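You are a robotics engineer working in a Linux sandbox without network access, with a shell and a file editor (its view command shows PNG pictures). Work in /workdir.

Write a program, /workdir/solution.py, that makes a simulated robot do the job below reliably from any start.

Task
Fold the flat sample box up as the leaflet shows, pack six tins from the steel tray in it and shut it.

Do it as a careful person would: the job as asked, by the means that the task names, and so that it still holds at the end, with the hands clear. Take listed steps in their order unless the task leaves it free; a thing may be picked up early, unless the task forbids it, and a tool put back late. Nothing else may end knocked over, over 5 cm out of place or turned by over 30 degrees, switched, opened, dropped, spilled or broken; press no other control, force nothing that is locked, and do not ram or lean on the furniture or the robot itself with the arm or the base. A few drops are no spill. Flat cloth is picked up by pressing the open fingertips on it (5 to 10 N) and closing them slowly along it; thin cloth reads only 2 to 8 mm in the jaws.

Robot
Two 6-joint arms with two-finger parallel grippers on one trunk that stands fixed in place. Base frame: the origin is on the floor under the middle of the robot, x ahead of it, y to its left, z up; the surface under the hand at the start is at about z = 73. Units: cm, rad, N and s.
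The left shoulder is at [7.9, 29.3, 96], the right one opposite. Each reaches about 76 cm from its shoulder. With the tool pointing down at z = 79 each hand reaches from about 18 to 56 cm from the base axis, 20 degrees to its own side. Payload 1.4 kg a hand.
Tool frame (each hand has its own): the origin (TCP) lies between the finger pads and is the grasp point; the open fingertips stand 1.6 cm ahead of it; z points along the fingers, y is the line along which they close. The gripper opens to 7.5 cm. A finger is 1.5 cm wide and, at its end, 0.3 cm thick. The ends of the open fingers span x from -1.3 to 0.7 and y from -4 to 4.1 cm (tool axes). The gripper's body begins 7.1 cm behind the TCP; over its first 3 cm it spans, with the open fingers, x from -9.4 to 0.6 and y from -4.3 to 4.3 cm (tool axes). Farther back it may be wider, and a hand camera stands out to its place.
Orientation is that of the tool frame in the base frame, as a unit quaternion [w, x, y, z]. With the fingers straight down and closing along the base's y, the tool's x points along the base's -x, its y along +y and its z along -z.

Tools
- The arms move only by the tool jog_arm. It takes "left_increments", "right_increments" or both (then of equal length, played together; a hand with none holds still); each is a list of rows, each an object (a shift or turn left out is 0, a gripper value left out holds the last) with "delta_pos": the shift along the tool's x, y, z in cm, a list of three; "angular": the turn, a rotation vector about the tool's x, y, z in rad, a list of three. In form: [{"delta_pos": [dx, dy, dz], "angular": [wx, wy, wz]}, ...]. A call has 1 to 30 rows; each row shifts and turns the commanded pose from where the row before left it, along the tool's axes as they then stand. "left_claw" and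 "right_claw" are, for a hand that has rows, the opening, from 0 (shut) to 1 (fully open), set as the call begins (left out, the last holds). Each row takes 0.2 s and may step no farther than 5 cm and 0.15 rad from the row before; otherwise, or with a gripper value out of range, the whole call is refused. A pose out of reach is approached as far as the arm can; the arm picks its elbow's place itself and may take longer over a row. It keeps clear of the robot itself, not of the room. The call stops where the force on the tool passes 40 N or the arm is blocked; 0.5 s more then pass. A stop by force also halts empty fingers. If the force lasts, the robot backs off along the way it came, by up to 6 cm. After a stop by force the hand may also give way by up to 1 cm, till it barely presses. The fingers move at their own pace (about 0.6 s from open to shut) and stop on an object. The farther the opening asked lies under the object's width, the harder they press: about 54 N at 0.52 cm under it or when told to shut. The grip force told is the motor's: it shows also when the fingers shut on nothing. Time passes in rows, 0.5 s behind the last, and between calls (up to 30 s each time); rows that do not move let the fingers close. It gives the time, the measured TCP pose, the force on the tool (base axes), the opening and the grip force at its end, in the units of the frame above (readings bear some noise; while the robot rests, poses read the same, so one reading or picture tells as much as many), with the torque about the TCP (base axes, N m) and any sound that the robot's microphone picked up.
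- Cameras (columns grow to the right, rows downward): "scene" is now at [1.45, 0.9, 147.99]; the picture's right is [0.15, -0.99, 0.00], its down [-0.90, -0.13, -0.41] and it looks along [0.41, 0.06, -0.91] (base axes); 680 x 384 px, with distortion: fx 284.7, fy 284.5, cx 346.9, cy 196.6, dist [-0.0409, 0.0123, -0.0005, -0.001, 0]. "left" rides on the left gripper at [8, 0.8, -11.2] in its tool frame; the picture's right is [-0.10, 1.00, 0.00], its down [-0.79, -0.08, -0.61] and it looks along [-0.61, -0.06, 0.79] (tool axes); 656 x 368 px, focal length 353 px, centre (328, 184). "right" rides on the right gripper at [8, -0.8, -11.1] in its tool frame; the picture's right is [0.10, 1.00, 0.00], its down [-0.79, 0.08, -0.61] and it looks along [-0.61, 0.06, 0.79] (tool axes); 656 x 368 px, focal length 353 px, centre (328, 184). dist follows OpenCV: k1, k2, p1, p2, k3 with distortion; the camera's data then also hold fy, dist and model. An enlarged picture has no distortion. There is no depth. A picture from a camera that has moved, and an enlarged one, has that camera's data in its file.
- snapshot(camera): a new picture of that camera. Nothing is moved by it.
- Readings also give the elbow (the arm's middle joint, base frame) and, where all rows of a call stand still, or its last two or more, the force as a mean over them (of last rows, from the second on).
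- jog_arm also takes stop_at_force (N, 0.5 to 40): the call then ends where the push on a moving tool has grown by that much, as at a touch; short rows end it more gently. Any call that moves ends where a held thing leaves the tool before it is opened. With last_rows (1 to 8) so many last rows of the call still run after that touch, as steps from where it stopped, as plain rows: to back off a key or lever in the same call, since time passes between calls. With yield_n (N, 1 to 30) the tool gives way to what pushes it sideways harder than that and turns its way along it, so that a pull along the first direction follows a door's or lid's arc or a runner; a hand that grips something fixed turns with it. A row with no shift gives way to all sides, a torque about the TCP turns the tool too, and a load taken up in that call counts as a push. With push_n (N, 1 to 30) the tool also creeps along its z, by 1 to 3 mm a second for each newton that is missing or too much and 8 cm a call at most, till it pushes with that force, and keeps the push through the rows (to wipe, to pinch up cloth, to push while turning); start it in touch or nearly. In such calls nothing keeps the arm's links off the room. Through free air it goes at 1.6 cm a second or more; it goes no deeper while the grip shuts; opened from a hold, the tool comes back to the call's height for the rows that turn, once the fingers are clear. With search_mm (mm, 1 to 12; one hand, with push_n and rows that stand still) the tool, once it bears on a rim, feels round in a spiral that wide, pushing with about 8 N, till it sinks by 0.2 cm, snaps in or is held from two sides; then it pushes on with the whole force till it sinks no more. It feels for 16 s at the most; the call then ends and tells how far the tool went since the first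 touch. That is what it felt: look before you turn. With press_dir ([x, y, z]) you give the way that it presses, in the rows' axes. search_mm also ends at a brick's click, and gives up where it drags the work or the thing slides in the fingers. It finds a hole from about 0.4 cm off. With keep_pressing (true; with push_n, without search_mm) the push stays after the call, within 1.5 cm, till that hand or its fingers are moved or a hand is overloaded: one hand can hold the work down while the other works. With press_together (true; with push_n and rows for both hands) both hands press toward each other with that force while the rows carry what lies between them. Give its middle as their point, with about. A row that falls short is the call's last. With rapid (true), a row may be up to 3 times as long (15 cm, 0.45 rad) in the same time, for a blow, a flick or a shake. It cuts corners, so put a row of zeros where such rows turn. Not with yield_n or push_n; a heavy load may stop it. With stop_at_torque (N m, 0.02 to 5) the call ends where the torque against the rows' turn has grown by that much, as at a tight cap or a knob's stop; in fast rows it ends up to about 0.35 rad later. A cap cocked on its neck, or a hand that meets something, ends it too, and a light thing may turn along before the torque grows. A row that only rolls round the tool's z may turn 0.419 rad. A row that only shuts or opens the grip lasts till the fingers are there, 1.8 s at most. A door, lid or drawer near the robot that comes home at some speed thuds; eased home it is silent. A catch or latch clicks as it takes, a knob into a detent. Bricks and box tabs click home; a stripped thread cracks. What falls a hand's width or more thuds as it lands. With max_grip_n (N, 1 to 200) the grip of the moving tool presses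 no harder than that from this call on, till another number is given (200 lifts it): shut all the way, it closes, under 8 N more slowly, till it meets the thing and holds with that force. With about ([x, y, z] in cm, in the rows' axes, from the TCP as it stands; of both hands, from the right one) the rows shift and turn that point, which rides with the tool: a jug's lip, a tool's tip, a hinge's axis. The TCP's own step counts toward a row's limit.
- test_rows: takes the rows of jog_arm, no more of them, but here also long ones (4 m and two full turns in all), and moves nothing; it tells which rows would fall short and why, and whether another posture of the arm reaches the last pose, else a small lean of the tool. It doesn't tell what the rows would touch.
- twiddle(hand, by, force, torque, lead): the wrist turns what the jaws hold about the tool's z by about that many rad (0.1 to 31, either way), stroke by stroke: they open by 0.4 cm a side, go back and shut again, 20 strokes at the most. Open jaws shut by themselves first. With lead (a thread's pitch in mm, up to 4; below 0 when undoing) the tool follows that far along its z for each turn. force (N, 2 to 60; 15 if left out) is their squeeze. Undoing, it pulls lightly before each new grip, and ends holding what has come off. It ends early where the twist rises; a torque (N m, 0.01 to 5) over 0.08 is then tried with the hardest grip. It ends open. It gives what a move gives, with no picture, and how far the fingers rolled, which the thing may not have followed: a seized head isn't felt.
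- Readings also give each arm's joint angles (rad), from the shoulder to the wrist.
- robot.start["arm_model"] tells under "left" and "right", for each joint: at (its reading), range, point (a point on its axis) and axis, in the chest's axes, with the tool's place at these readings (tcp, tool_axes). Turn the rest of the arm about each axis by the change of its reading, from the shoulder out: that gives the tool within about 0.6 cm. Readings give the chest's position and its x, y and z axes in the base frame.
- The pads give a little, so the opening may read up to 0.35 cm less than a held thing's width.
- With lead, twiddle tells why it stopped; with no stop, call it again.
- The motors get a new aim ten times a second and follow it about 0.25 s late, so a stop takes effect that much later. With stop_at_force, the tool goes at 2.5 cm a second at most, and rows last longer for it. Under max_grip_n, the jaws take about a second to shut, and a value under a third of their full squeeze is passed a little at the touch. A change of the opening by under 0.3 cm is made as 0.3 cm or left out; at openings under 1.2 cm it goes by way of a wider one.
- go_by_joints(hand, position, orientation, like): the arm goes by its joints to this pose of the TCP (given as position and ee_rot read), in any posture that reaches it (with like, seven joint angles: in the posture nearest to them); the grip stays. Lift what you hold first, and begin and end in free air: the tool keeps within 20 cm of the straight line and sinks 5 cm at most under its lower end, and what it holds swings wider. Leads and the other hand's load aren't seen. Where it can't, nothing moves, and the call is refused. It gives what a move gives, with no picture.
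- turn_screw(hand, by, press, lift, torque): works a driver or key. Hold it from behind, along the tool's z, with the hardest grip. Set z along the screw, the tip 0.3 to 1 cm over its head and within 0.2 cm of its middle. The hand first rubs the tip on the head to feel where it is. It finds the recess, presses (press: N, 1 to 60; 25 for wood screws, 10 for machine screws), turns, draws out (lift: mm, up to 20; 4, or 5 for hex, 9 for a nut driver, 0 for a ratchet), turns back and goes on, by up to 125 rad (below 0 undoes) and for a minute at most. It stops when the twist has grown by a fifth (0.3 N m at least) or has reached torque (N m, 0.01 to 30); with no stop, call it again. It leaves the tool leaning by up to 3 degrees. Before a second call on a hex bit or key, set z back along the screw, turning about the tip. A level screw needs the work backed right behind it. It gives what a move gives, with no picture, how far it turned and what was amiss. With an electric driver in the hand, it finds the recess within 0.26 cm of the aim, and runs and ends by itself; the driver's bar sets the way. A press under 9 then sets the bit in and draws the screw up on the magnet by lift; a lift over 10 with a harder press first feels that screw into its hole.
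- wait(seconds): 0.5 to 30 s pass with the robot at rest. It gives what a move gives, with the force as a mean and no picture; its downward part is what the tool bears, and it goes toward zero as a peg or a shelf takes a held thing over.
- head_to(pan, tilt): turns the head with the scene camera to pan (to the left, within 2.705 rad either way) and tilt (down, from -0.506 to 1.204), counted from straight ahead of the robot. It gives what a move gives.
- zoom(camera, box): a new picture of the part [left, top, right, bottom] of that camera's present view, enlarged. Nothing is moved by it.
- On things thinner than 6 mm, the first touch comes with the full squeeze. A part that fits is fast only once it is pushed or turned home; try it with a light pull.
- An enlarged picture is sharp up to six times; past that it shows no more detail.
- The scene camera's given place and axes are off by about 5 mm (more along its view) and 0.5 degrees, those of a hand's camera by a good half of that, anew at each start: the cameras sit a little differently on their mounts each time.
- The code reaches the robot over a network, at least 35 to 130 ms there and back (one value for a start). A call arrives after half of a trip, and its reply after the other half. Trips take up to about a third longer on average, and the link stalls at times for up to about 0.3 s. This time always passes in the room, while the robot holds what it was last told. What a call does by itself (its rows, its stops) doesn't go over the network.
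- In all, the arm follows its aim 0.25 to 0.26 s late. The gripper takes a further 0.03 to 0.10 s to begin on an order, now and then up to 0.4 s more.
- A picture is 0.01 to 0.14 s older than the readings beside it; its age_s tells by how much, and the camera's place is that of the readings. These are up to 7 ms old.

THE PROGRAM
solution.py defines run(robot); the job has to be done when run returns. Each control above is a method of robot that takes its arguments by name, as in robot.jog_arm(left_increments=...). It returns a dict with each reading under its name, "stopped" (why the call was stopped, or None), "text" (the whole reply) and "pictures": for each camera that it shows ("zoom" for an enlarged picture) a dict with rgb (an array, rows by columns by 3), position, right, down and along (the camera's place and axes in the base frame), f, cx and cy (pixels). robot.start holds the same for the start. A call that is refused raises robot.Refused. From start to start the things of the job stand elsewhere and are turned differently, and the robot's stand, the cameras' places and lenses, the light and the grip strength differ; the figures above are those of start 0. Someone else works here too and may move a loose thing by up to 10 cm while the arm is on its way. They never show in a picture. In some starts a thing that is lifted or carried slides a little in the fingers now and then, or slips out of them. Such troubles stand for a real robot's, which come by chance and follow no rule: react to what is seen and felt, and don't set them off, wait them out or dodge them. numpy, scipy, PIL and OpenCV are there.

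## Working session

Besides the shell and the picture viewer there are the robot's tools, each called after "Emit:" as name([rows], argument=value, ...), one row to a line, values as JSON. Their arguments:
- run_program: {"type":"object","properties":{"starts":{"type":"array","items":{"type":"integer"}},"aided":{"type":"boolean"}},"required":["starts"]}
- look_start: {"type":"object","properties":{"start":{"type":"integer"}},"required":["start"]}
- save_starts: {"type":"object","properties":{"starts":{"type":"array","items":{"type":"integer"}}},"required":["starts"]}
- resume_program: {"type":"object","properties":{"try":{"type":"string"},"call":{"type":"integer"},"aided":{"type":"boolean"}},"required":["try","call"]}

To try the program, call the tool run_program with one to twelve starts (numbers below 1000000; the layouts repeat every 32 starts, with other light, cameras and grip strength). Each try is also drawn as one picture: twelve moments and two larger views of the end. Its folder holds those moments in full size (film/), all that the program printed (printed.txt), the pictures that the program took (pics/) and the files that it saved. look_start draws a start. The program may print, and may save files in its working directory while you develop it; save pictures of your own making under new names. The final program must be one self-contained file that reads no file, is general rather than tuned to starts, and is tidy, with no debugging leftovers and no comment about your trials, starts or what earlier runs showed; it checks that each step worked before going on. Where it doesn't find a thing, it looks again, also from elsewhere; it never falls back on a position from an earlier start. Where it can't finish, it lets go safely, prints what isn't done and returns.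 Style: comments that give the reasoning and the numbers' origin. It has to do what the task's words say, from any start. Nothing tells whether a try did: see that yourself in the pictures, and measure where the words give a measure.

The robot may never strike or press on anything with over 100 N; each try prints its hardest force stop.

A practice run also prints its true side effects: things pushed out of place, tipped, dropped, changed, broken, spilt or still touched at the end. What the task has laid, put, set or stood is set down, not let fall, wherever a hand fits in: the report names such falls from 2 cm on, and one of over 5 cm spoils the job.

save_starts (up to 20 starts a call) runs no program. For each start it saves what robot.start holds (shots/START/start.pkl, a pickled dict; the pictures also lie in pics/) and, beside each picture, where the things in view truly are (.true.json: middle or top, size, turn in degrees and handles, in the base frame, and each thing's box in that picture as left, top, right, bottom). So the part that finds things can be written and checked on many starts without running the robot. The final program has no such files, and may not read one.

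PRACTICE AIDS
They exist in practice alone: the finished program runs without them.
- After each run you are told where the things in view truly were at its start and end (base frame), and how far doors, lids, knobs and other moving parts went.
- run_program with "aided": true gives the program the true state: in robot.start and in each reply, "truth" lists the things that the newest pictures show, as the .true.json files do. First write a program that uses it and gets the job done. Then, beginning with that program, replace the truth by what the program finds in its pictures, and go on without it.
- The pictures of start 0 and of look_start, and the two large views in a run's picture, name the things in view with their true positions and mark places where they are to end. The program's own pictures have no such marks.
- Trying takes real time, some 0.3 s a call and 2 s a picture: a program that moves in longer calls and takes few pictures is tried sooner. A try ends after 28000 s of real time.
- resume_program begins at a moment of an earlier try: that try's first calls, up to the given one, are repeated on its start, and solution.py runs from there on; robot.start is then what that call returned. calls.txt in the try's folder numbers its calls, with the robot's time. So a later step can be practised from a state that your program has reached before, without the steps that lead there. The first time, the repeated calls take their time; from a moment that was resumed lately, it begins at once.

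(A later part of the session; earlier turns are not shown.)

```bash
cd /workdir; wc -l dev/src/*.py; cat dev/mk.sh; ls
```

```text
    62 dev/src/a_geom.py
   117 dev/src/b_card.py
   144 dev/src/c_view.py
   104 dev/src/d_arm.py
   225 dev/src/e_world.py
   116 dev/src/e_yfind.py
   171 dev/src/e_zroom.py
   236 dev/src/f_rig.py
   195 dev/src/g_eyes.py
   636 dev/src/h_skills.py
   166 dev/src/i_tins.py
   190 dev/src/j_job.py
  2362 total
#!/bin/bash
# dev build: dev/mk.sh [extra files]; final: dev/mk.sh final
cd /workdir
if [ "$1" = final ]; then cat dev/src/*.py > solution.py; else cat dev/src/*.py dev/lab2.py $(for e in "$@"; do echo dev/$e.py; done) > solution.py; fi
python3 -c "import ast;ast.parse(open('solution.py').read())"; python3 -m pyflakes solution.py 2>/dev/null | head
dev
pics
runs
shots
solution.py
start0
```

```bash
cd /workdir; cat dev/src/f_rig.py
```

```text
# ---------------------------------------------------------------- moving and looking
class Trouble(Exception):
    """A step did not go as it should."""


class Slip(Trouble):
    """What was between the jaws has left them."""


class Jam(Trouble):
    """The card resists more than a crease does."""


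def shifted(pose, by):
    return frame(pose[:3, :3], pose[:3, 3] + by)


def between(a, b, share):
    turn = rot(share * rotvec(a[:3, :3].T @ b[:3, :3]))
    return frame(a[:3, :3] @ turn, a[:3, 3] + share * (b[:3, 3] - a[:3, 3]))


def gap_between(a, b):
    """Distance and angle between two poses."""
    return np.linalg.norm(b[:3, 3] - a[:3, 3]), np.linalg.norm(rotvec(a[:3, :3].T @ b[:3, :3]))


def read_pose(reply, hand):
    return frame(Rotation.from_quat(np.roll(reply[hand + "_ee_rot"], -1)).as_matrix(), reply[hand + "_position"])


STIFFNESS = np.array([300.0, 380.0, 290.0, 13.0, 11.0, 12.0])  # N m per rad
GIVE = 0.01  # cm per N that pads and gears give, unseen by the readings
TIN_GRIP = np.array([-0.25, 0, 0.9])  # where a tin's axis crosses the pads
OTHER = {"left": "right", "right": "left"}
# Where the hands wait: high, and out of the head camera's way.
PARKED = {"left": frame(axes(-Z, [-1, -0.3, 0]), [30, 38, 99]), "right": frame(axes(-Z, -X), [32, -46, 99])}


class Rig:
    """The robot's calls in terms of true poses, and the world model kept up with them."""

    def __init__(self, robot):
        self.robot, self.world = robot, World()
        self.last = robot.start
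        self.world.note_readings(self.last)
        self.aim = {hand: read_pose(self.last, hand) for hand in HANDS}  # as commanded
        self.room = Room()
        self.held = {}  # the true poses of hands that hold the box
        self.carrying = {}  # for a hand that has a tin: where it took it
        self.clicks = 0

    def call(self, name, **arguments):
        try:
            reply = getattr(self.robot, name)(**arguments)
        except self.robot.Refused as refusal:
            raise Trouble(f"{name} was refused: {refusal}") from refusal
        self.clicks += sum(line.count("click") for line in reply["text"].split("heard:")[1:])
        if "left_position" in reply:
            self.last = reply
            self.world.note_readings(reply)
        return reply

    def command(self, hand, pose, push=None, at=None):
        """What to command for the tool to be at this pose while it pushes with a force at a point."""
        if push is None:
            return self.world.reading_for(hand, pose)
        reading = self.world.reading_for(hand, shifted(pose, GIVE * push))
        q = arm_angles(hand, reading)[0]
        unloaded, points, joint_axes = arm_chain(hand, q)
        at = apply(pose, TIP * Z) if at is None else at
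        torque = np.sum(joint_axes * np.cross(at - points, push), 1) / 100
        return arm_chain(hand, q + torque / STIFFNESS)[0] @ inverse(unloaded) @ reading

    def play(self, paths, speed, **options):
        """Run through commanded poses, both hands in step, at about speed cm/s."""
        paths = {hand: [self.aim[hand], *path] for hand, path in paths.items()}
        legs = max(map(len, paths.values())) - 1
        rows = {hand: [path[0]] for hand, path in paths.items()}
        for leg in range(legs):
            ends = {hand: (path[min(leg, len(path) - 1)], path[min(leg + 1, len(path) - 1)]) for hand, path in paths.items()}
            shift, turn = np.max([gap_between(*pair) for pair in ends.values()], 0)
            count = int(max(1, np.ceil(max(shift, 8 * turn) / (0.2 * speed)), np.ceil(max(shift / 4.5, turn / 0.14))))
            for hand, pair in ends.items():
                rows[hand] += [between(*pair, (k + 1) / count) for k in range(count)]
        total = max(map(len, rows.values())) - 1
        for first in range(0, total, 30):
            steps = {hand + "_increments": [{"delta_pos": d[:3, 3].tolist(), "angular": rotvec(d[:3, :3]).tolist()}
                                            for d in (inverse(a) @ b for a, b in zip(poses[first:first + 30], poses[first + 1:]))]
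                     for hand, poses in rows.items()}
            reply = self.call("jog_arm", **steps, **options)
            cut_short = reply["stopped"] or "out of reach" in reply["text"]
            for hand in rows:
                self.aim[hand] = read_pose(reply, hand) if cut_short else rows[hand][min(first + 30, total)]
            if cut_short:
                why = reply["stopped"] or "a pose was out of reach"
                raise Slip(why) if "left the tool" in why else Trouble(why)
        return reply

    def move(self, hand, poses, speed=10, opening=None, grip=None, push=None):
        options = {} if opening is None else {hand + "_claw": float(np.clip(opening / OPEN, 0, 1))}
        if grip is not None:
            options["max_grip_n"] = grip
        return self.play({hand: [self.command(hand, pose, push) for pose in np.reshape(poses, (-1, 4, 4))]}, speed, **options)

    def set_jaws(self, hand, opening, grip=None, rows=3):
        options = {hand + "_claw": float(np.clip(opening / OPEN, 0, 1)), **({} if grip is None else {"max_grip_n": grip})}
        return self.play({hand: [self.aim[hand]] * rows}, 10, **options)

    def force(self, hand):
        return np.array(self.last[hand + "_wrist_force"])

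    def bear_down(self, hand, pose, at, force, split=None):
        """Press on something level, by feel. Gives the pose at which the tool just bears.

        With split (a level direction and a distance), both open fingertips are
        to bear: the hand is rocked till the load lies that far from between them.
        """
        _, points, joint_axes = arm_chain(hand, arm_angles(hand, pose)[0])
        levers = np.cross(joint_axes, at - points)
        stiffness = np.linalg.inv(levers.T @ (levers / STIFFNESS[:, None]) / 100 + GIVE * np.eye(3))[2, 2]
        # The tips must stick before the joints are commanded to take a load, or they would stray.
        for sink in 3 / stiffness + np.arange(8) * max(0.2, 5 / stiffness):
            self.move(hand, shifted(pose, -sink * Z), speed=3)
            if self.force(hand)[2] > 6:
                break
        else:
            raise Trouble("nothing to press on")
        sink, rock, step = sink - (self.force(hand)[2] - 1) / stiffness, 0.0, 0.0
        axis, most = np.cross(split[0], Z) if split else X, 1.0
        for _ in range(6):
            seated = shifted(turn_about(at, rock * axis) @ pose, -sink * Z)
            self.play({hand: [self.command(hand, seated, -force * Z, at)]}, 4)
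            felt = self.force(hand)[2] - 1
            off = 100 * (self.last[hand + "_moment"] @ axis) / max(felt, 8) - split[1] if split else 0.0
            # Once both tips bear, a degree moves the load from one to the other, so the steps halve.
            most /= 2 if off * step < 0 else 1
            # Beyond the table's edge the second tip never bears; 2.4 degrees put it well below the card.
            step = 0.0 if -2 < off < 0.8 else np.clip(rock + rad(most) * np.sign(off), -0.07, 0.042) - rock
            if abs(felt - force) < 4 and abs(step) < 0.003:
                break
            sink += np.clip((force - felt) / stiffness, -0.4, 0.4) - 0.25 * OPEN * min(step, 0)
            rock += step
        return seated

    def steer(self, targets, speed=7, push=None, **options):
        """A step to true poses under a load that changes slowly, as that of a yielding crease does.

        Each joint is commanded as far beyond its goal as it last trailed its command.
        """
        paths = {}
        for hand, pose in targets.items():
            trail = arm_angles(hand, self.aim[hand])[0] - arm_angles(hand, read_pose(self.last, hand))[0]
            reading = self.command(hand, pose, (push or {}).get(hand))
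            q = arm_angles(hand, reading)[0]
            paths[hand] = [arm_chain(hand, q + trail)[0] @ inverse(arm_chain(hand, q)[0]) @ reading]
        return self.play(paths, speed, **options)

    def here(self, hand):
        """The true pose at which the tool is meant to rest."""
        return self.world.pose_for(hand, self.aim[hand])

    def balls(self, hand):
        return arm_balls(hand, self.world.tool(hand), self.world.true_joints(hand), self.world.opening[hand])

    def route(self, hand, goal, opening):
        """The shortest clear way through free air: straight in the joints, by way of a place near each end."""
        start = self.here(hand)
        stage = Stage(max(opening, self.world.opening[hand]), self.world.frames(), other=self.balls(OTHER[hand]))
        # An end that is a little tight must not rule out every way.
        need = min(0.3, self.room.spare(hand, np.array([[start], [goal]]), [stage]).min() - 0.15)

        def line(a, b):
            return np.array([arm_chain(hand, a + t * (b - a))[0] for t in np.linspace(0, 1, 2 + int(np.abs(b - a).max() / 0.07))[1:]])

        def clear(a, b):
            return self.room.spare(hand, line(a, b)[:, None], [stage]).min() >= need

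        def around(pose):
            """Joint angles for the pose, and for places higher up, drawn back and aside that can be reached from it."""
            inward = unit((arm_base(hand) - pose[:3, 3]) * [1, 1, 0])
            shifts = [height * (Z + share * inward) for height in (0, 6, 12, 20) for share in (0, 0.6)]
            shifts += [height * Z + way for height in (0, 5) for way in (-5 * pose[:3, 2], -10 * pose[:3, 2], 7 * X, -7 * X, 7 * Y, -7 * Y)]
            q, room = self.room.reach(hand, frames_of(pose[:3, :3], pose[:3, 3] + np.array(shifts[1:])))
            return [q[0]] + [via for via in q[1:][room[1:] > 0.06] if clear(q[0], via)]

        def ways():
            yield arm_angles(hand, np.array([start, goal]))[0]
            firsts, lasts = around(start), around(goal)
            for middle in ([], [arm_angles(hand, PARKED[hand])[0]]):
                found = [np.array([firsts[0], a, *middle, b, lasts[0]]) for a in firsts for b in lasts]
                yield from sorted(found, key=lambda q: np.linalg.norm(np.diff(q, axis=0), axis=1).sum())[::1 + len(found) // 150]

        for q in ways():
            legs = [(a, b) for a, b in zip(q, q[1:]) if np.any(a != b)]
            if all(clear(a, b) for a, b in sorted(legs, key=lambda leg: -np.abs(leg[0] - leg[1]).max())):
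                return [pose for a, b in legs for pose in line(a, b)][:-1] + [goal]
        return None

    def travel(self, hand, goal, opening=None):
        opening = self.world.opening[hand] if opening is None else opening
        poses = self.route(hand, goal, opening)
        if poses is None:
            raise Trouble(f"no clear way for the {hand} hand")
        self.move(hand, [*poses[:-1][1::2], poses[-1]], speed=22, opening=opening)
        # In free air the tool follows within 0.5 cm; more means that a stop has changed the robot's command.
        shift, turn = gap_between(self.aim[hand], read_pose(self.last, hand))
        if shift > 0.7 or turn > 0.03:
            self.aim[hand] = read_pose(self.last, hand)
            self.move(hand, goal)

    def unhold(self, hand):
        if hand in self.held:
            pose = self.held.pop(hand)
            self.move(hand, [pose, shifted(pose, 3 * Z)], speed=8)

    def draw_back(self, hand, pose):
        """Withdraw by 5 cm: along the fingers and up, or as nearly so as the arm can."""
        inward = unit((arm_base(hand) - pose[:3, 3]) * [1, 1, 0])
        ends = [shifted(pose, 5 * unit(way)) for way in (0.4 * Z - pose[:3, 2], -pose[:3, 2], Z, Z + 0.6 * inward, Z - 0.6 * inward, Z + 1.5 * inward)]
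        self.move(hand, max(ends, key=lambda end: min(self.room.reach(hand, end)[1], 0.05)), speed=7)

    def park(self, hand):
        """Take a hand out of the way. Where the model knows no clear way from it, it first draws back."""
        self.unhold(hand)
        for _ in range(4):
            here = self.here(hand)
            if gap_between(here, PARKED[hand])[0] < 3:
                return
            with suppress(Trouble):
                if self.route(hand, PARKED[hand], self.world.opening[hand]):
                    return self.travel(hand, PARKED[hand])
                self.draw_back(hand, here)
        raise Trouble(f"no clear way to park the {hand} hand")
```

```bash
cd /workdir; sed -n 1,330p dev/src/h_skills.py
```

```text
# ---------------------------------------------------------------- ways of handling card
YIELD, SET = 15.0, 0.6  # a crease keeps this share of what it was bent beyond so many degrees
STANDING = 45  # a side at a greater angle can be taken by its faces
FLAT = 12  # a panel lifted by fewer degrees has its edge within a centimetre of the table
STEEP = 42  # from this angle on its edge slides up a pad that pushes it


def rest_after(angle):
    return SET * max(angle - YIELD, 0)


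def points_on(*panels):
    """Places for a fingertip on flat panels, 1.5 cm or more from their edges."""
    grid = np.mgrid[-7.5:8:2.5, -29.8:18:2.5].reshape(2, -1).T
    points = np.vstack([grid[NET[name].outside(grid) < -1.5] for name in panels])
    return np.column_stack([points, np.full(len(points), CARD)])


SIDES = ("near", "far")
# The panels that are folded in the jaws: the length from crease to edge, the
# farthest that they are bent, and the places along the crease, the best first.
PINCHED = {"near": (4.97, 138, (0, 2.5, -2.5)), "far": (4.97, 138, (0, 2.5, -2.5)), "rim": (5.34, 98, (-2.7,)),
           "near wing": (4.14, 172, (-21.3, -19.5, -23)), "far wing": (4.14, 172, (-21.3, -19.5, -23)), "flap": (4.2, 93, (0, 3, -3))}
DOUBLE_WALL = ("front", "rim", "inner", "near front ear", "far front ear")
WALL_HEIGHT = 5.3
WALL_TOP = np.array([[u, 7.3, WALL_HEIGHT] for u in (0, 3, -3, 6, -6)])  # places for a fingertip on it, once it is locked
# The back wall's and the lid's angles once the wings have entered; the wings' roots then hold the back wall against its ears.
SHUTTING = [(87, 65), (86, 70), (86, 75), (86, 80), (86, 84), (87, 93)]
SQUARE = dict.fromkeys(("near", "far", "near front ear", "far front ear"), 89)
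# Rolling the inner wall down: the front wall's angle, the bend at its top, the share left of the hand's first lean, and the opening.
ROLL = [(58, 62, 1, 5.6), (70, 74, 1, 5.6), (70, 90, 0.95, 5.4), (70, 106, 0.8, 5.0), (73, 121, 0.65, 4.4), (80, 134, 0.42, 3.7)]
TUCK_V = 6.2  # the inner wall's face is at 6.8


def front_shape(front, bend):
    """The creases' angles for a bend at the front wall's top.

    The weaker of its two creases takes nearly all of it. No picture tells which that is, so this is midway.
    """
    rim = min(0.88 * bend, max(85, bend - 92))
    return {"front": front, "rim": rim, "inner": bend - rim}


def jaw_turn(out, lean, flip, skew):
    """Tool axes with the jaws closing across a crease; a positive lean points the fingers outward."""
    z = np.sin(rad(lean)) * out - np.cos(rad(lean)) * Z
    y = flip * (np.cos(rad(lean)) * out + np.sin(rad(lean)) * Z)
    return np.column_stack([np.cross(y, z), y, z]) @ rot(Y * rad(skew))


def pinch_states(rest, length, top):
    """One fold of a panel in the jaws: the anchor's distance from the crease, and two lists of (lean, opening, angle).

    The inner fingertip is pressed on the parent panel, the outer pad takes the
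    panel's edge. First the hand leans, which lifts a low edge as it sticks to the
    pad. Then shutting lays a steep panel against the pad, and from there the
    outer fingertip can roll it down toward the anchor.
    """
    reach, height = length * np.cos(rad(rest)), length * np.sin(rad(rest))
    back = min(OPEN - reach - (0.4 if rest < FLAT else 0.6), length + 0.9)
    first = -2.3 if rest < FLAT else 2.0  # a flat edge needs the outer tip down on the table
    leaning = [(first, back + reach, rest)]
    if rest < STEEP:
        for lean in np.linspace(first, 42 if FLAT <= rest < 28 else 30, 5)[1:]:
            slope = np.arcsin(min((height + 0.1 + back * np.sin(rad(lean))) / length, 0.9))
            leaning.append((lean, back * np.cos(rad(lean)) + length * np.cos(slope), lean + deg(slope)))
            if leaning[-1][2] > top:
                break
        if rest < 28 or top < lean + 90:
            return back, leaning, []
    else:
        # The jaws are quicker than the arm, so they never shut while the hand leans: that would ram the outer tip down.
        lean = np.clip(top - 90, first, 40 if back > 4.3 else 30)
        leaning += [(first + share * (lean - first), back + 0.5, 86 + 0.6 * share * lean) for share in (0.4, 0.7, 1)]
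    shutting = [(lean, back * np.cos(rad(lean)) + CARD / 2, lean + 90)]
    if back > 4.3 and top > lean + 94:
        top = min(top, deg(np.arccos(max((0.1 - back) / length, -1))))
        for angle in np.linspace(lean + 90, top, 2 + int((top - lean - 90) / 14))[1:]:
            across, up = rolled_tip(back, lean, angle)
            shutting.append((deg(np.arctan2(up, across)), np.hypot(up, across), angle))
    return back, leaning, shutting


def rolled_tip(back, lean, angle):
    """Where the outer fingertip is, seen from the anchor, when it has rolled the panel on from lying on the leaning pad."""
    lever = back * np.sin(rad(lean))
    return (back + lever * np.cos(rad(angle)) + CARD / 2 * np.sin(rad(angle)),
            lever * np.sin(rad(angle)) - CARD / 2 * (1 + np.cos(rad(angle))))


class Pinch:
    """The plan of one such fold."""

    def __init__(self, name, back, leaning, shutting, hand, along, flip, skew):
        self.name, self.back, self.leaning, self.shutting = name, back, leaning, shutting
        self.last_lean, _, self.top = (leaning + shutting)[-1]
        self.hand, self.along, self.flip, self.skew = hand, along, flip, skew

    def anchor(self, box):
        panel = NET[self.name]
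        return apply(box, panel.pivot + self.along * np.abs(panel.axis) - self.back * panel.outward + CARD / 2 * Z)

    def pose(self, box, lean, opening, lift=0.0):
        turn = jaw_turn(box[:3, :3] @ NET[self.name].outward, lean, self.flip, self.skew)
        corner = 0.05 - 0.65 * np.sign(self.skew)
        return frame(turn, self.anchor(box) + lift * Z - turn @ [corner, -self.flip * opening / 2, TIP])


class Push:
    """The plan of a push: the tool's poses and the push's directions in the box frame."""

    def __init__(self, merit, hand, poses, stages, normals):
        self.merit, self.hand, self.poses, self.stages, self.normals = merit, hand, poses, stages, normals


class Hands(Eyes):
    def choose(self, hand, poses, stages, cost, batch=250):
        """The best candidate by its cost and its room to spare: (merit, index), or None."""
        q, room = self.room.reach(hand, poses)
        cost = cost + 0.15 * np.abs(q[:, 0] - self.world.joints[hand]).max(1)
        order = [k for k in np.argsort(cost) if room[k].min() > 0.05]
        best = None
        for first in range(0, len(order), batch):
            some = np.array(order[first:first + batch])
            if best and best[0] > 1 - cost[some[0]] - 0.3:
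                break
            spare = self.room.spare(hand, poses[some], stages)
            merit = np.where(spare > 0, np.minimum(spare, 1) - cost[some], -np.inf)
            if np.isfinite(merit.max()):
                best = max(best or (-np.inf,), (merit.max(), some[merit.argmax()]))
        return best

    def angle(self, *names):
        return sum(self.world.angles()[name] for name in names)

    def folded(self, box, **changes):
        return panel_frames({**self.world.angles(), **changes}, box)

    def plan_pinch(self, box, name, rest):
        """The best way to fold a panel on from the angle at which it rests."""
        length, top, places = PINCHED[name]
        pair = ("rim", "inner") if name == "rim" else (name,)
        back, leaning, shutting = pinch_states(rest, length, top)
        touched = ("table", NET[name].parent, *(other for other in NET if CARRIED[name][list(NET).index(other)]))
        keys = [(leaning[0][0], OPEN, rest, lift) for lift in (length + 1.5, 0)] + [(*state, 0) for state in (leaning + shutting)[-3:]]
        # Leaning back from the front wall's top, a finger only just fits between the front ears, and may brush them.
        stages = [Stage(opening, self.folded(box, **{part: angle / len(pair) for part in pair}),
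                        touched + (DOUBLE_WALL if name == "rim" and lean > 5 else ())) for lean, opening, angle, _ in keys]
        best = None
        for hand in HANDS:
            plans = [Pinch(name, back, leaning, shutting, hand, along * flip if name == "rim" else along, flip, skew)
                     for along in places for flip in (1, -1) for skew in (0, 12, -12, 25, -25)]
            plans = [plan for plan in plans if plan.anchor(box)[0] > self.room.edge + 1.5]
            if plans:
                poses = np.array([[plan.pose(box, lean, opening, lift) for lean, opening, _, lift in keys] for plan in plans])
                cost = np.array([abs(plan.skew) / (12 if rest < FLAT else 30) + 0.03 * abs(plan.along - places[0]) for plan in plans])
                found = self.choose(hand, poses, stages, cost)
                if found and (best is None or found[0] > best[0]):
                    best = found[0], plans[found[1]]

    def pinch(self, plan):
        hand, (first, width, rest), length = plan.hand, plan.leaning[0], PINCHED[plan.name][0]
        claw, press = hand + "_claw", plan.name in SIDES and plan.top > 130
        hover = length * np.sin(rad(rest)) + 1.5
        self.unhold(OTHER[hand])
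        self.approach(hand, plan.pose(np.eye(4), first, OPEN, hover), OPEN)
        box = self.world.box()
        anchor, start = plan.anchor(box), plan.pose(box, first, OPEN)
        # The anchor holds by friction, about half of its load; a flat edge needs the most squeeze.
        force, squeeze = (26 if plan.name == "flap" else 22, 16) if rest < FLAT else (26, 9) if rest < STEEP else (22, 12)
        self.move(hand, [shifted(start, hover * Z), shifted(start, 0.6 * Z)], speed=7)
        inward = -box[:3, :3] @ NET[plan.name].outward
        found = self.bear_down(hand, start, anchor, force, (inward, 2.0) if rest < FLAT else None) @ inverse(start)

        def pressing(lean, opening, load, beside=0.0):
            return self.command(hand, found @ plan.pose(box, lean, opening), -load * Z, anchor - beside * inward)

        # The first touch passes the limit of force for a moment, so the opening is limited too, or the anchor would slide.
        narrowest = max(plan.back + 0.5, plan.leaning[-1][1] - 2.5)
        if rest < STEEP:
            self.set_jaws(hand, width - (1.2 if rest < FLAT else 0.45), squeeze if rest < FLAT else 5)
        else:
            self.play({hand: [pressing(first, narrowest, force)] * 2}, 7, **{claw: narrowest / OPEN}, max_grip_n=squeeze)
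        self.play({hand: [pressing(lean, opening, force) for lean, opening, _ in plan.leaning[1:]]}, 7.5,
                  **{claw: narrowest / OPEN}, max_grip_n=squeeze)
        for lean, opening, angle in plan.shutting:
            self.play({hand: [pressing(lean, opening, 24 if angle < 135 else 28, 0.5)] * 2}, 6,
                      **{claw: (opening - 0.12) / OPEN}, max_grip_n=20)
        # From 138 degrees a side's ears wedge on the card; the outer tip alone presses it on to about 150.
        for angle, tilt, load in ((150, 20, 20), (158, 12, 25), (166, 4, 28)) if press else ():
            across, up = rolled_tip(plan.back, 40, angle)
            pose, goal = found @ plan.pose(box, tilt, opening), apply(found, anchor - across * inward + up * Z)
            pose = shifted(pose, goal - apply(pose, [0, plan.flip * opening / 2, TIP]))
            self.play({hand: [self.command(hand, pose, load * (0.15 * inward - Z), goal)] * 2}, 5)
        # The jaws ease off before the anchor lets go, or the springing panel would drag the card along.
        # They are quicker than the arm, so opening all the way at once would ram the lower tip down.
        lean, eased = 30 if press else plan.last_lean, min(self.world.opening[hand] + 1.2, OPEN)
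        self.play({hand: [pressing(lean - 4, eased, 8)]}, 25, **{claw: eased / OPEN})
        self.play({hand: [pressing(min(lean, 20), OPEN, 5), pressing(4, OPEN, 4), pressing(4, OPEN, 0),
                          self.command(hand, plan.pose(box, 4, OPEN, length + 1.5))]}, 14, **{claw: 1.0})

    def plan_hold(self, box, hand, points, stages, touched=(), moves=()):
        """At which of these points (box frame) this hand can press, near the floor's middle and clear of the other hand's work."""
        away = np.linalg.norm(points[:, :2] * [2, 1], axis=1)
        points = apply(box, points)
        points, away = (a[points[:, 0] > self.room.edge + 2.5] for a in (points, away))
        turns = leanings((0, 15, 30, 42), 12, 8)
        tips = finger_edges(0)
        heights = turns[:, 2] @ tips.T
        bearing = heights < heights.min(1, keepdims=True) + 0.02
        lowest = bearing @ tips / bearing.sum(1, keepdims=True)
        turns, lowest = turns[lowest[:, 2] > 1.5], lowest[lowest[:, 2] > 1.5]
        down = frames_of(turns, points[:, None] - np.einsum("cij,cj->ci", turns, lowest)).reshape(-1, 4, 4)
        cost = np.arccos(-down[:, 2, 2].clip(-1, 1)) + 0.04 * np.repeat(away, len(turns))
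        poses = np.repeat(down[:, None], len(stages) + 1, 1)
        poses[:, 0, 2, 3] += 3
        poses[:, len(stages) + 1 - len(moves):, :3, 3] += np.reshape(moves, (-1, 3)) @ box[:3, :3].T
        lying = [name for name in NET if all(stage.frames[name][2, 2] > 0.999 for stage in stages)]
        found = self.choose(hand, poses, [Stage(0, stage.frames, ("table", "tin", *lying, *touched), stage.other) for stage in stages[:1] + stages], cost)
        return found and (found[0], inverse(box) @ down[found[1]])

    def hold(self, hand, place, force):
        """Press the card on the table with shut fingers, at a pose given in the box frame, unless they do so already."""
        if hand in self.held and np.less(gap_between(self.held[hand], self.world.box() @ place), (1.2, 0.1)).all():
            return
        self.unhold(OTHER[hand])
        self.approach(hand, shifted(place, 3 * Z), 0)
        pose = self.world.box() @ place
        self.move(hand, shifted(pose, 0.5 * Z), speed=7)
        self.held[hand] = self.bear_down(hand, pose, apply(pose, TIP * Z), force)

    def following(self, box, name, point, shapes, turns, openings, sides=(1, -1), touched=(), care=0.03):
        """Fingertips come down beside a panel and follow its outer face through some shapes.

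        Turns holds, for each candidate, the tool's orientation in each shape. Gives
        the candidates' poses, the stages, the pushes' directions, and a cost for
        meeting the panel with the finger's side rather than its tip.
        """
        frames = [self.folded(box, **shape) for shape in shapes]
        turns = np.broadcast_to(turns, (len(turns), len(shapes), 3, 3))
        poses, up = (np.stack(column, 1) for column in
                        zip(*(touching(turns[:, k], at[name], name, point, -1, openings[k], sides) for k, at in enumerate(frames))))
        normals = [at[name][:3, 2] for at in frames]
        poses = np.concatenate([poses[:, :1], poses], 1)
        poses[:, :2, :3, 3] -= 1.2 * unit(normals[0] * [1, 1, 0])
        lowest = (poses[:, 1, 2, :3] @ finger_edges(openings[0]).T).min(1) + poses[:, 1, 2, 3] - TABLE_Z
        poses[:, :2, 2, 3] += np.maximum(0.35 - lowest, 0)[:, None] + [2, 0]
        poses[:, 0, :3, 3] -= 3.5 * poses[:, 0, :3, 2]
        cost = (care * up).sum(1) + np.maximum(0.35 - lowest, 0)
        stages = [Stage(opening, at, (name, *touched)) for opening, at in zip(openings, frames)]
        stages[0].touched += ("table",)
        return poses, [Stage(openings[0], frames[0]), *stages], [normals[0], *normals], cost

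    def best_push(self, box, hand, poses, stages, normals, cost):
        found = self.choose(hand, poses, stages, cost)
        return found and Push(found[0], hand, inverse(box) @ poses[found[1]], stages, np.array(normals) @ box[:3, :3])

    def sweep(self, box, push):
        return np.array([arm_balls(push.hand, pose, arm_angles(push.hand, pose)[0], stage.opening)
                         for pose, stage in zip(box @ push.poses, push.stages)])

    def with_holder(self, box, pushes, points, touched=(), moves=()):
        """The best of these pushes for which the other hand can hold the card: (push, the holder's pose)."""
        best = None
        for push in sorted(filter(None, pushes), key=lambda push: -push.merit)[:3]:
            sweep = self.sweep(box, push)
            still = len(sweep) - len(moves)
            stages = [Stage(0, push.stages[0].frames, other=sweep[:still]), *push.stages[still - 1:0:-2]]
            stages += [Stage(0, push.stages[k].frames, other=sweep[k - 1:k + 1]) for k in range(still, len(sweep))]
            found = self.plan_hold(box, OTHER[push.hand], points, stages, touched, moves)
            if found and (best is None or found[0] + push.merit > best[0]):
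                best = found[0] + push.merit, (push, found[1])

    def gripping(self, box, name, way, points, shapes, opening, touched=()):
        """A hand comes from a direction (of the flat net), takes a panel by its faces and leads it through shapes.

        Points gives the grip's place for each of the hand's two ways round. The
        first shape is the present one, the last but one is passed on the way
        back, and in the last the jaws let go. Gives the best plan for each hand.
        """
        options = [(flip, skew) for flip in (1, -1) for skew in (0, 12, -12, 24, -24)]
        grips = np.array([frame(axes(-way, flip * np.cross(Z, way)) @ rot(Y * rad(skew)), [*points[flip], CARD / 2])
                          for flip, skew in options])
        frames = [self.folded(box, **shape) for shape in shapes[:1] + shapes + shapes[-1:]]
        poses = np.stack([at[name] @ grips for at in frames], 1)
        poses[:, :2, :3, :3] = poses[:, 2:3, :3, :3]
        depth = ((NET[name].outline - points[1]) @ way[:2]).max()
        for k in (0, -1):
            poses[:, k, :3, 3] += (depth + 3.2) * frames[k][name][:3, :3] @ way
        stages = [Stage(width, at, (name, NET[name].parent, *touched))
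                  for width, at in zip([opening] * 2 + [CARD] * (len(shapes) - 2) + [2.0] * 2, frames)]
        cost = np.array([abs(skew) / 30 + opening / 7 for _, skew in options])
        return [self.best_push(box, hand, poses, stages, [Z] * len(stages), cost) for hand in HANDS]

    def turn(self, plan, grip=30):
        hand = plan.hand
        self.approach(hand, plan.poses[0], plan.stages[0].opening)
        poses = self.world.box() @ plan.poses
        self.move(hand, poses[:2], speed=7)
        self.move(hand, [between(poses[1], poses[2], share) for share in (0.25, 0.5, 0.75, 1, 1)], opening=0, grip=grip)
        if self.world.opening[hand] < 0.1:
            raise Trouble("the jaws have missed the card")
        self.move(hand, poses[3:-3], speed=8)
        self.steer({hand: poses[-4]})
        self.move(hand, poses[-3:-1], speed=10)
        self.set_jaws(hand, plan.stages[-1].opening, rows=2)
        self.move(hand, poses[-1], speed=10)

    def plan_ear(self, box, name, top):
        """One hand takes an ear from above and turns it about its crease, while the other holds the card.

        A folded side is soft: a mere push on an ear leans it in by 14 degrees, and the
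        ear's corner then jams on the card below. The grip keeps the side as it stands.
        To spare the wrist's roll, the open jaws may come down turned ahead of the ear.
        """
        angles, side = self.world.angles(), NET[name].parent
        signs, after = np.sign(NET[name].outline[0]), rest_after(top) - 8
        # With the fingers' slanted edges toward the crease, the grip lies farther out on the ear.
        points = {flip: signs * (13.5, EAR_V + 3.6 + 0.9 * flip * signs.prod()) for flip in (1, -1)}
        plans = []
        for lead in (0, 18, 36):
            shapes = [{}] + [{side: min(angles[side], 84), name: angle} for angle in np.linspace(angles[name] + lead, top, 7)]
            shapes += [{side: 86, name: (top + after) / 2}, {side: 86, name: after}]
            plans += self.gripping(box, name, signs[0] * X, points, shapes, 2.6 + lead / 18)
        return self.with_holder(box, plans, points_on("inner", "front", "lid", "back", "floor"))
```

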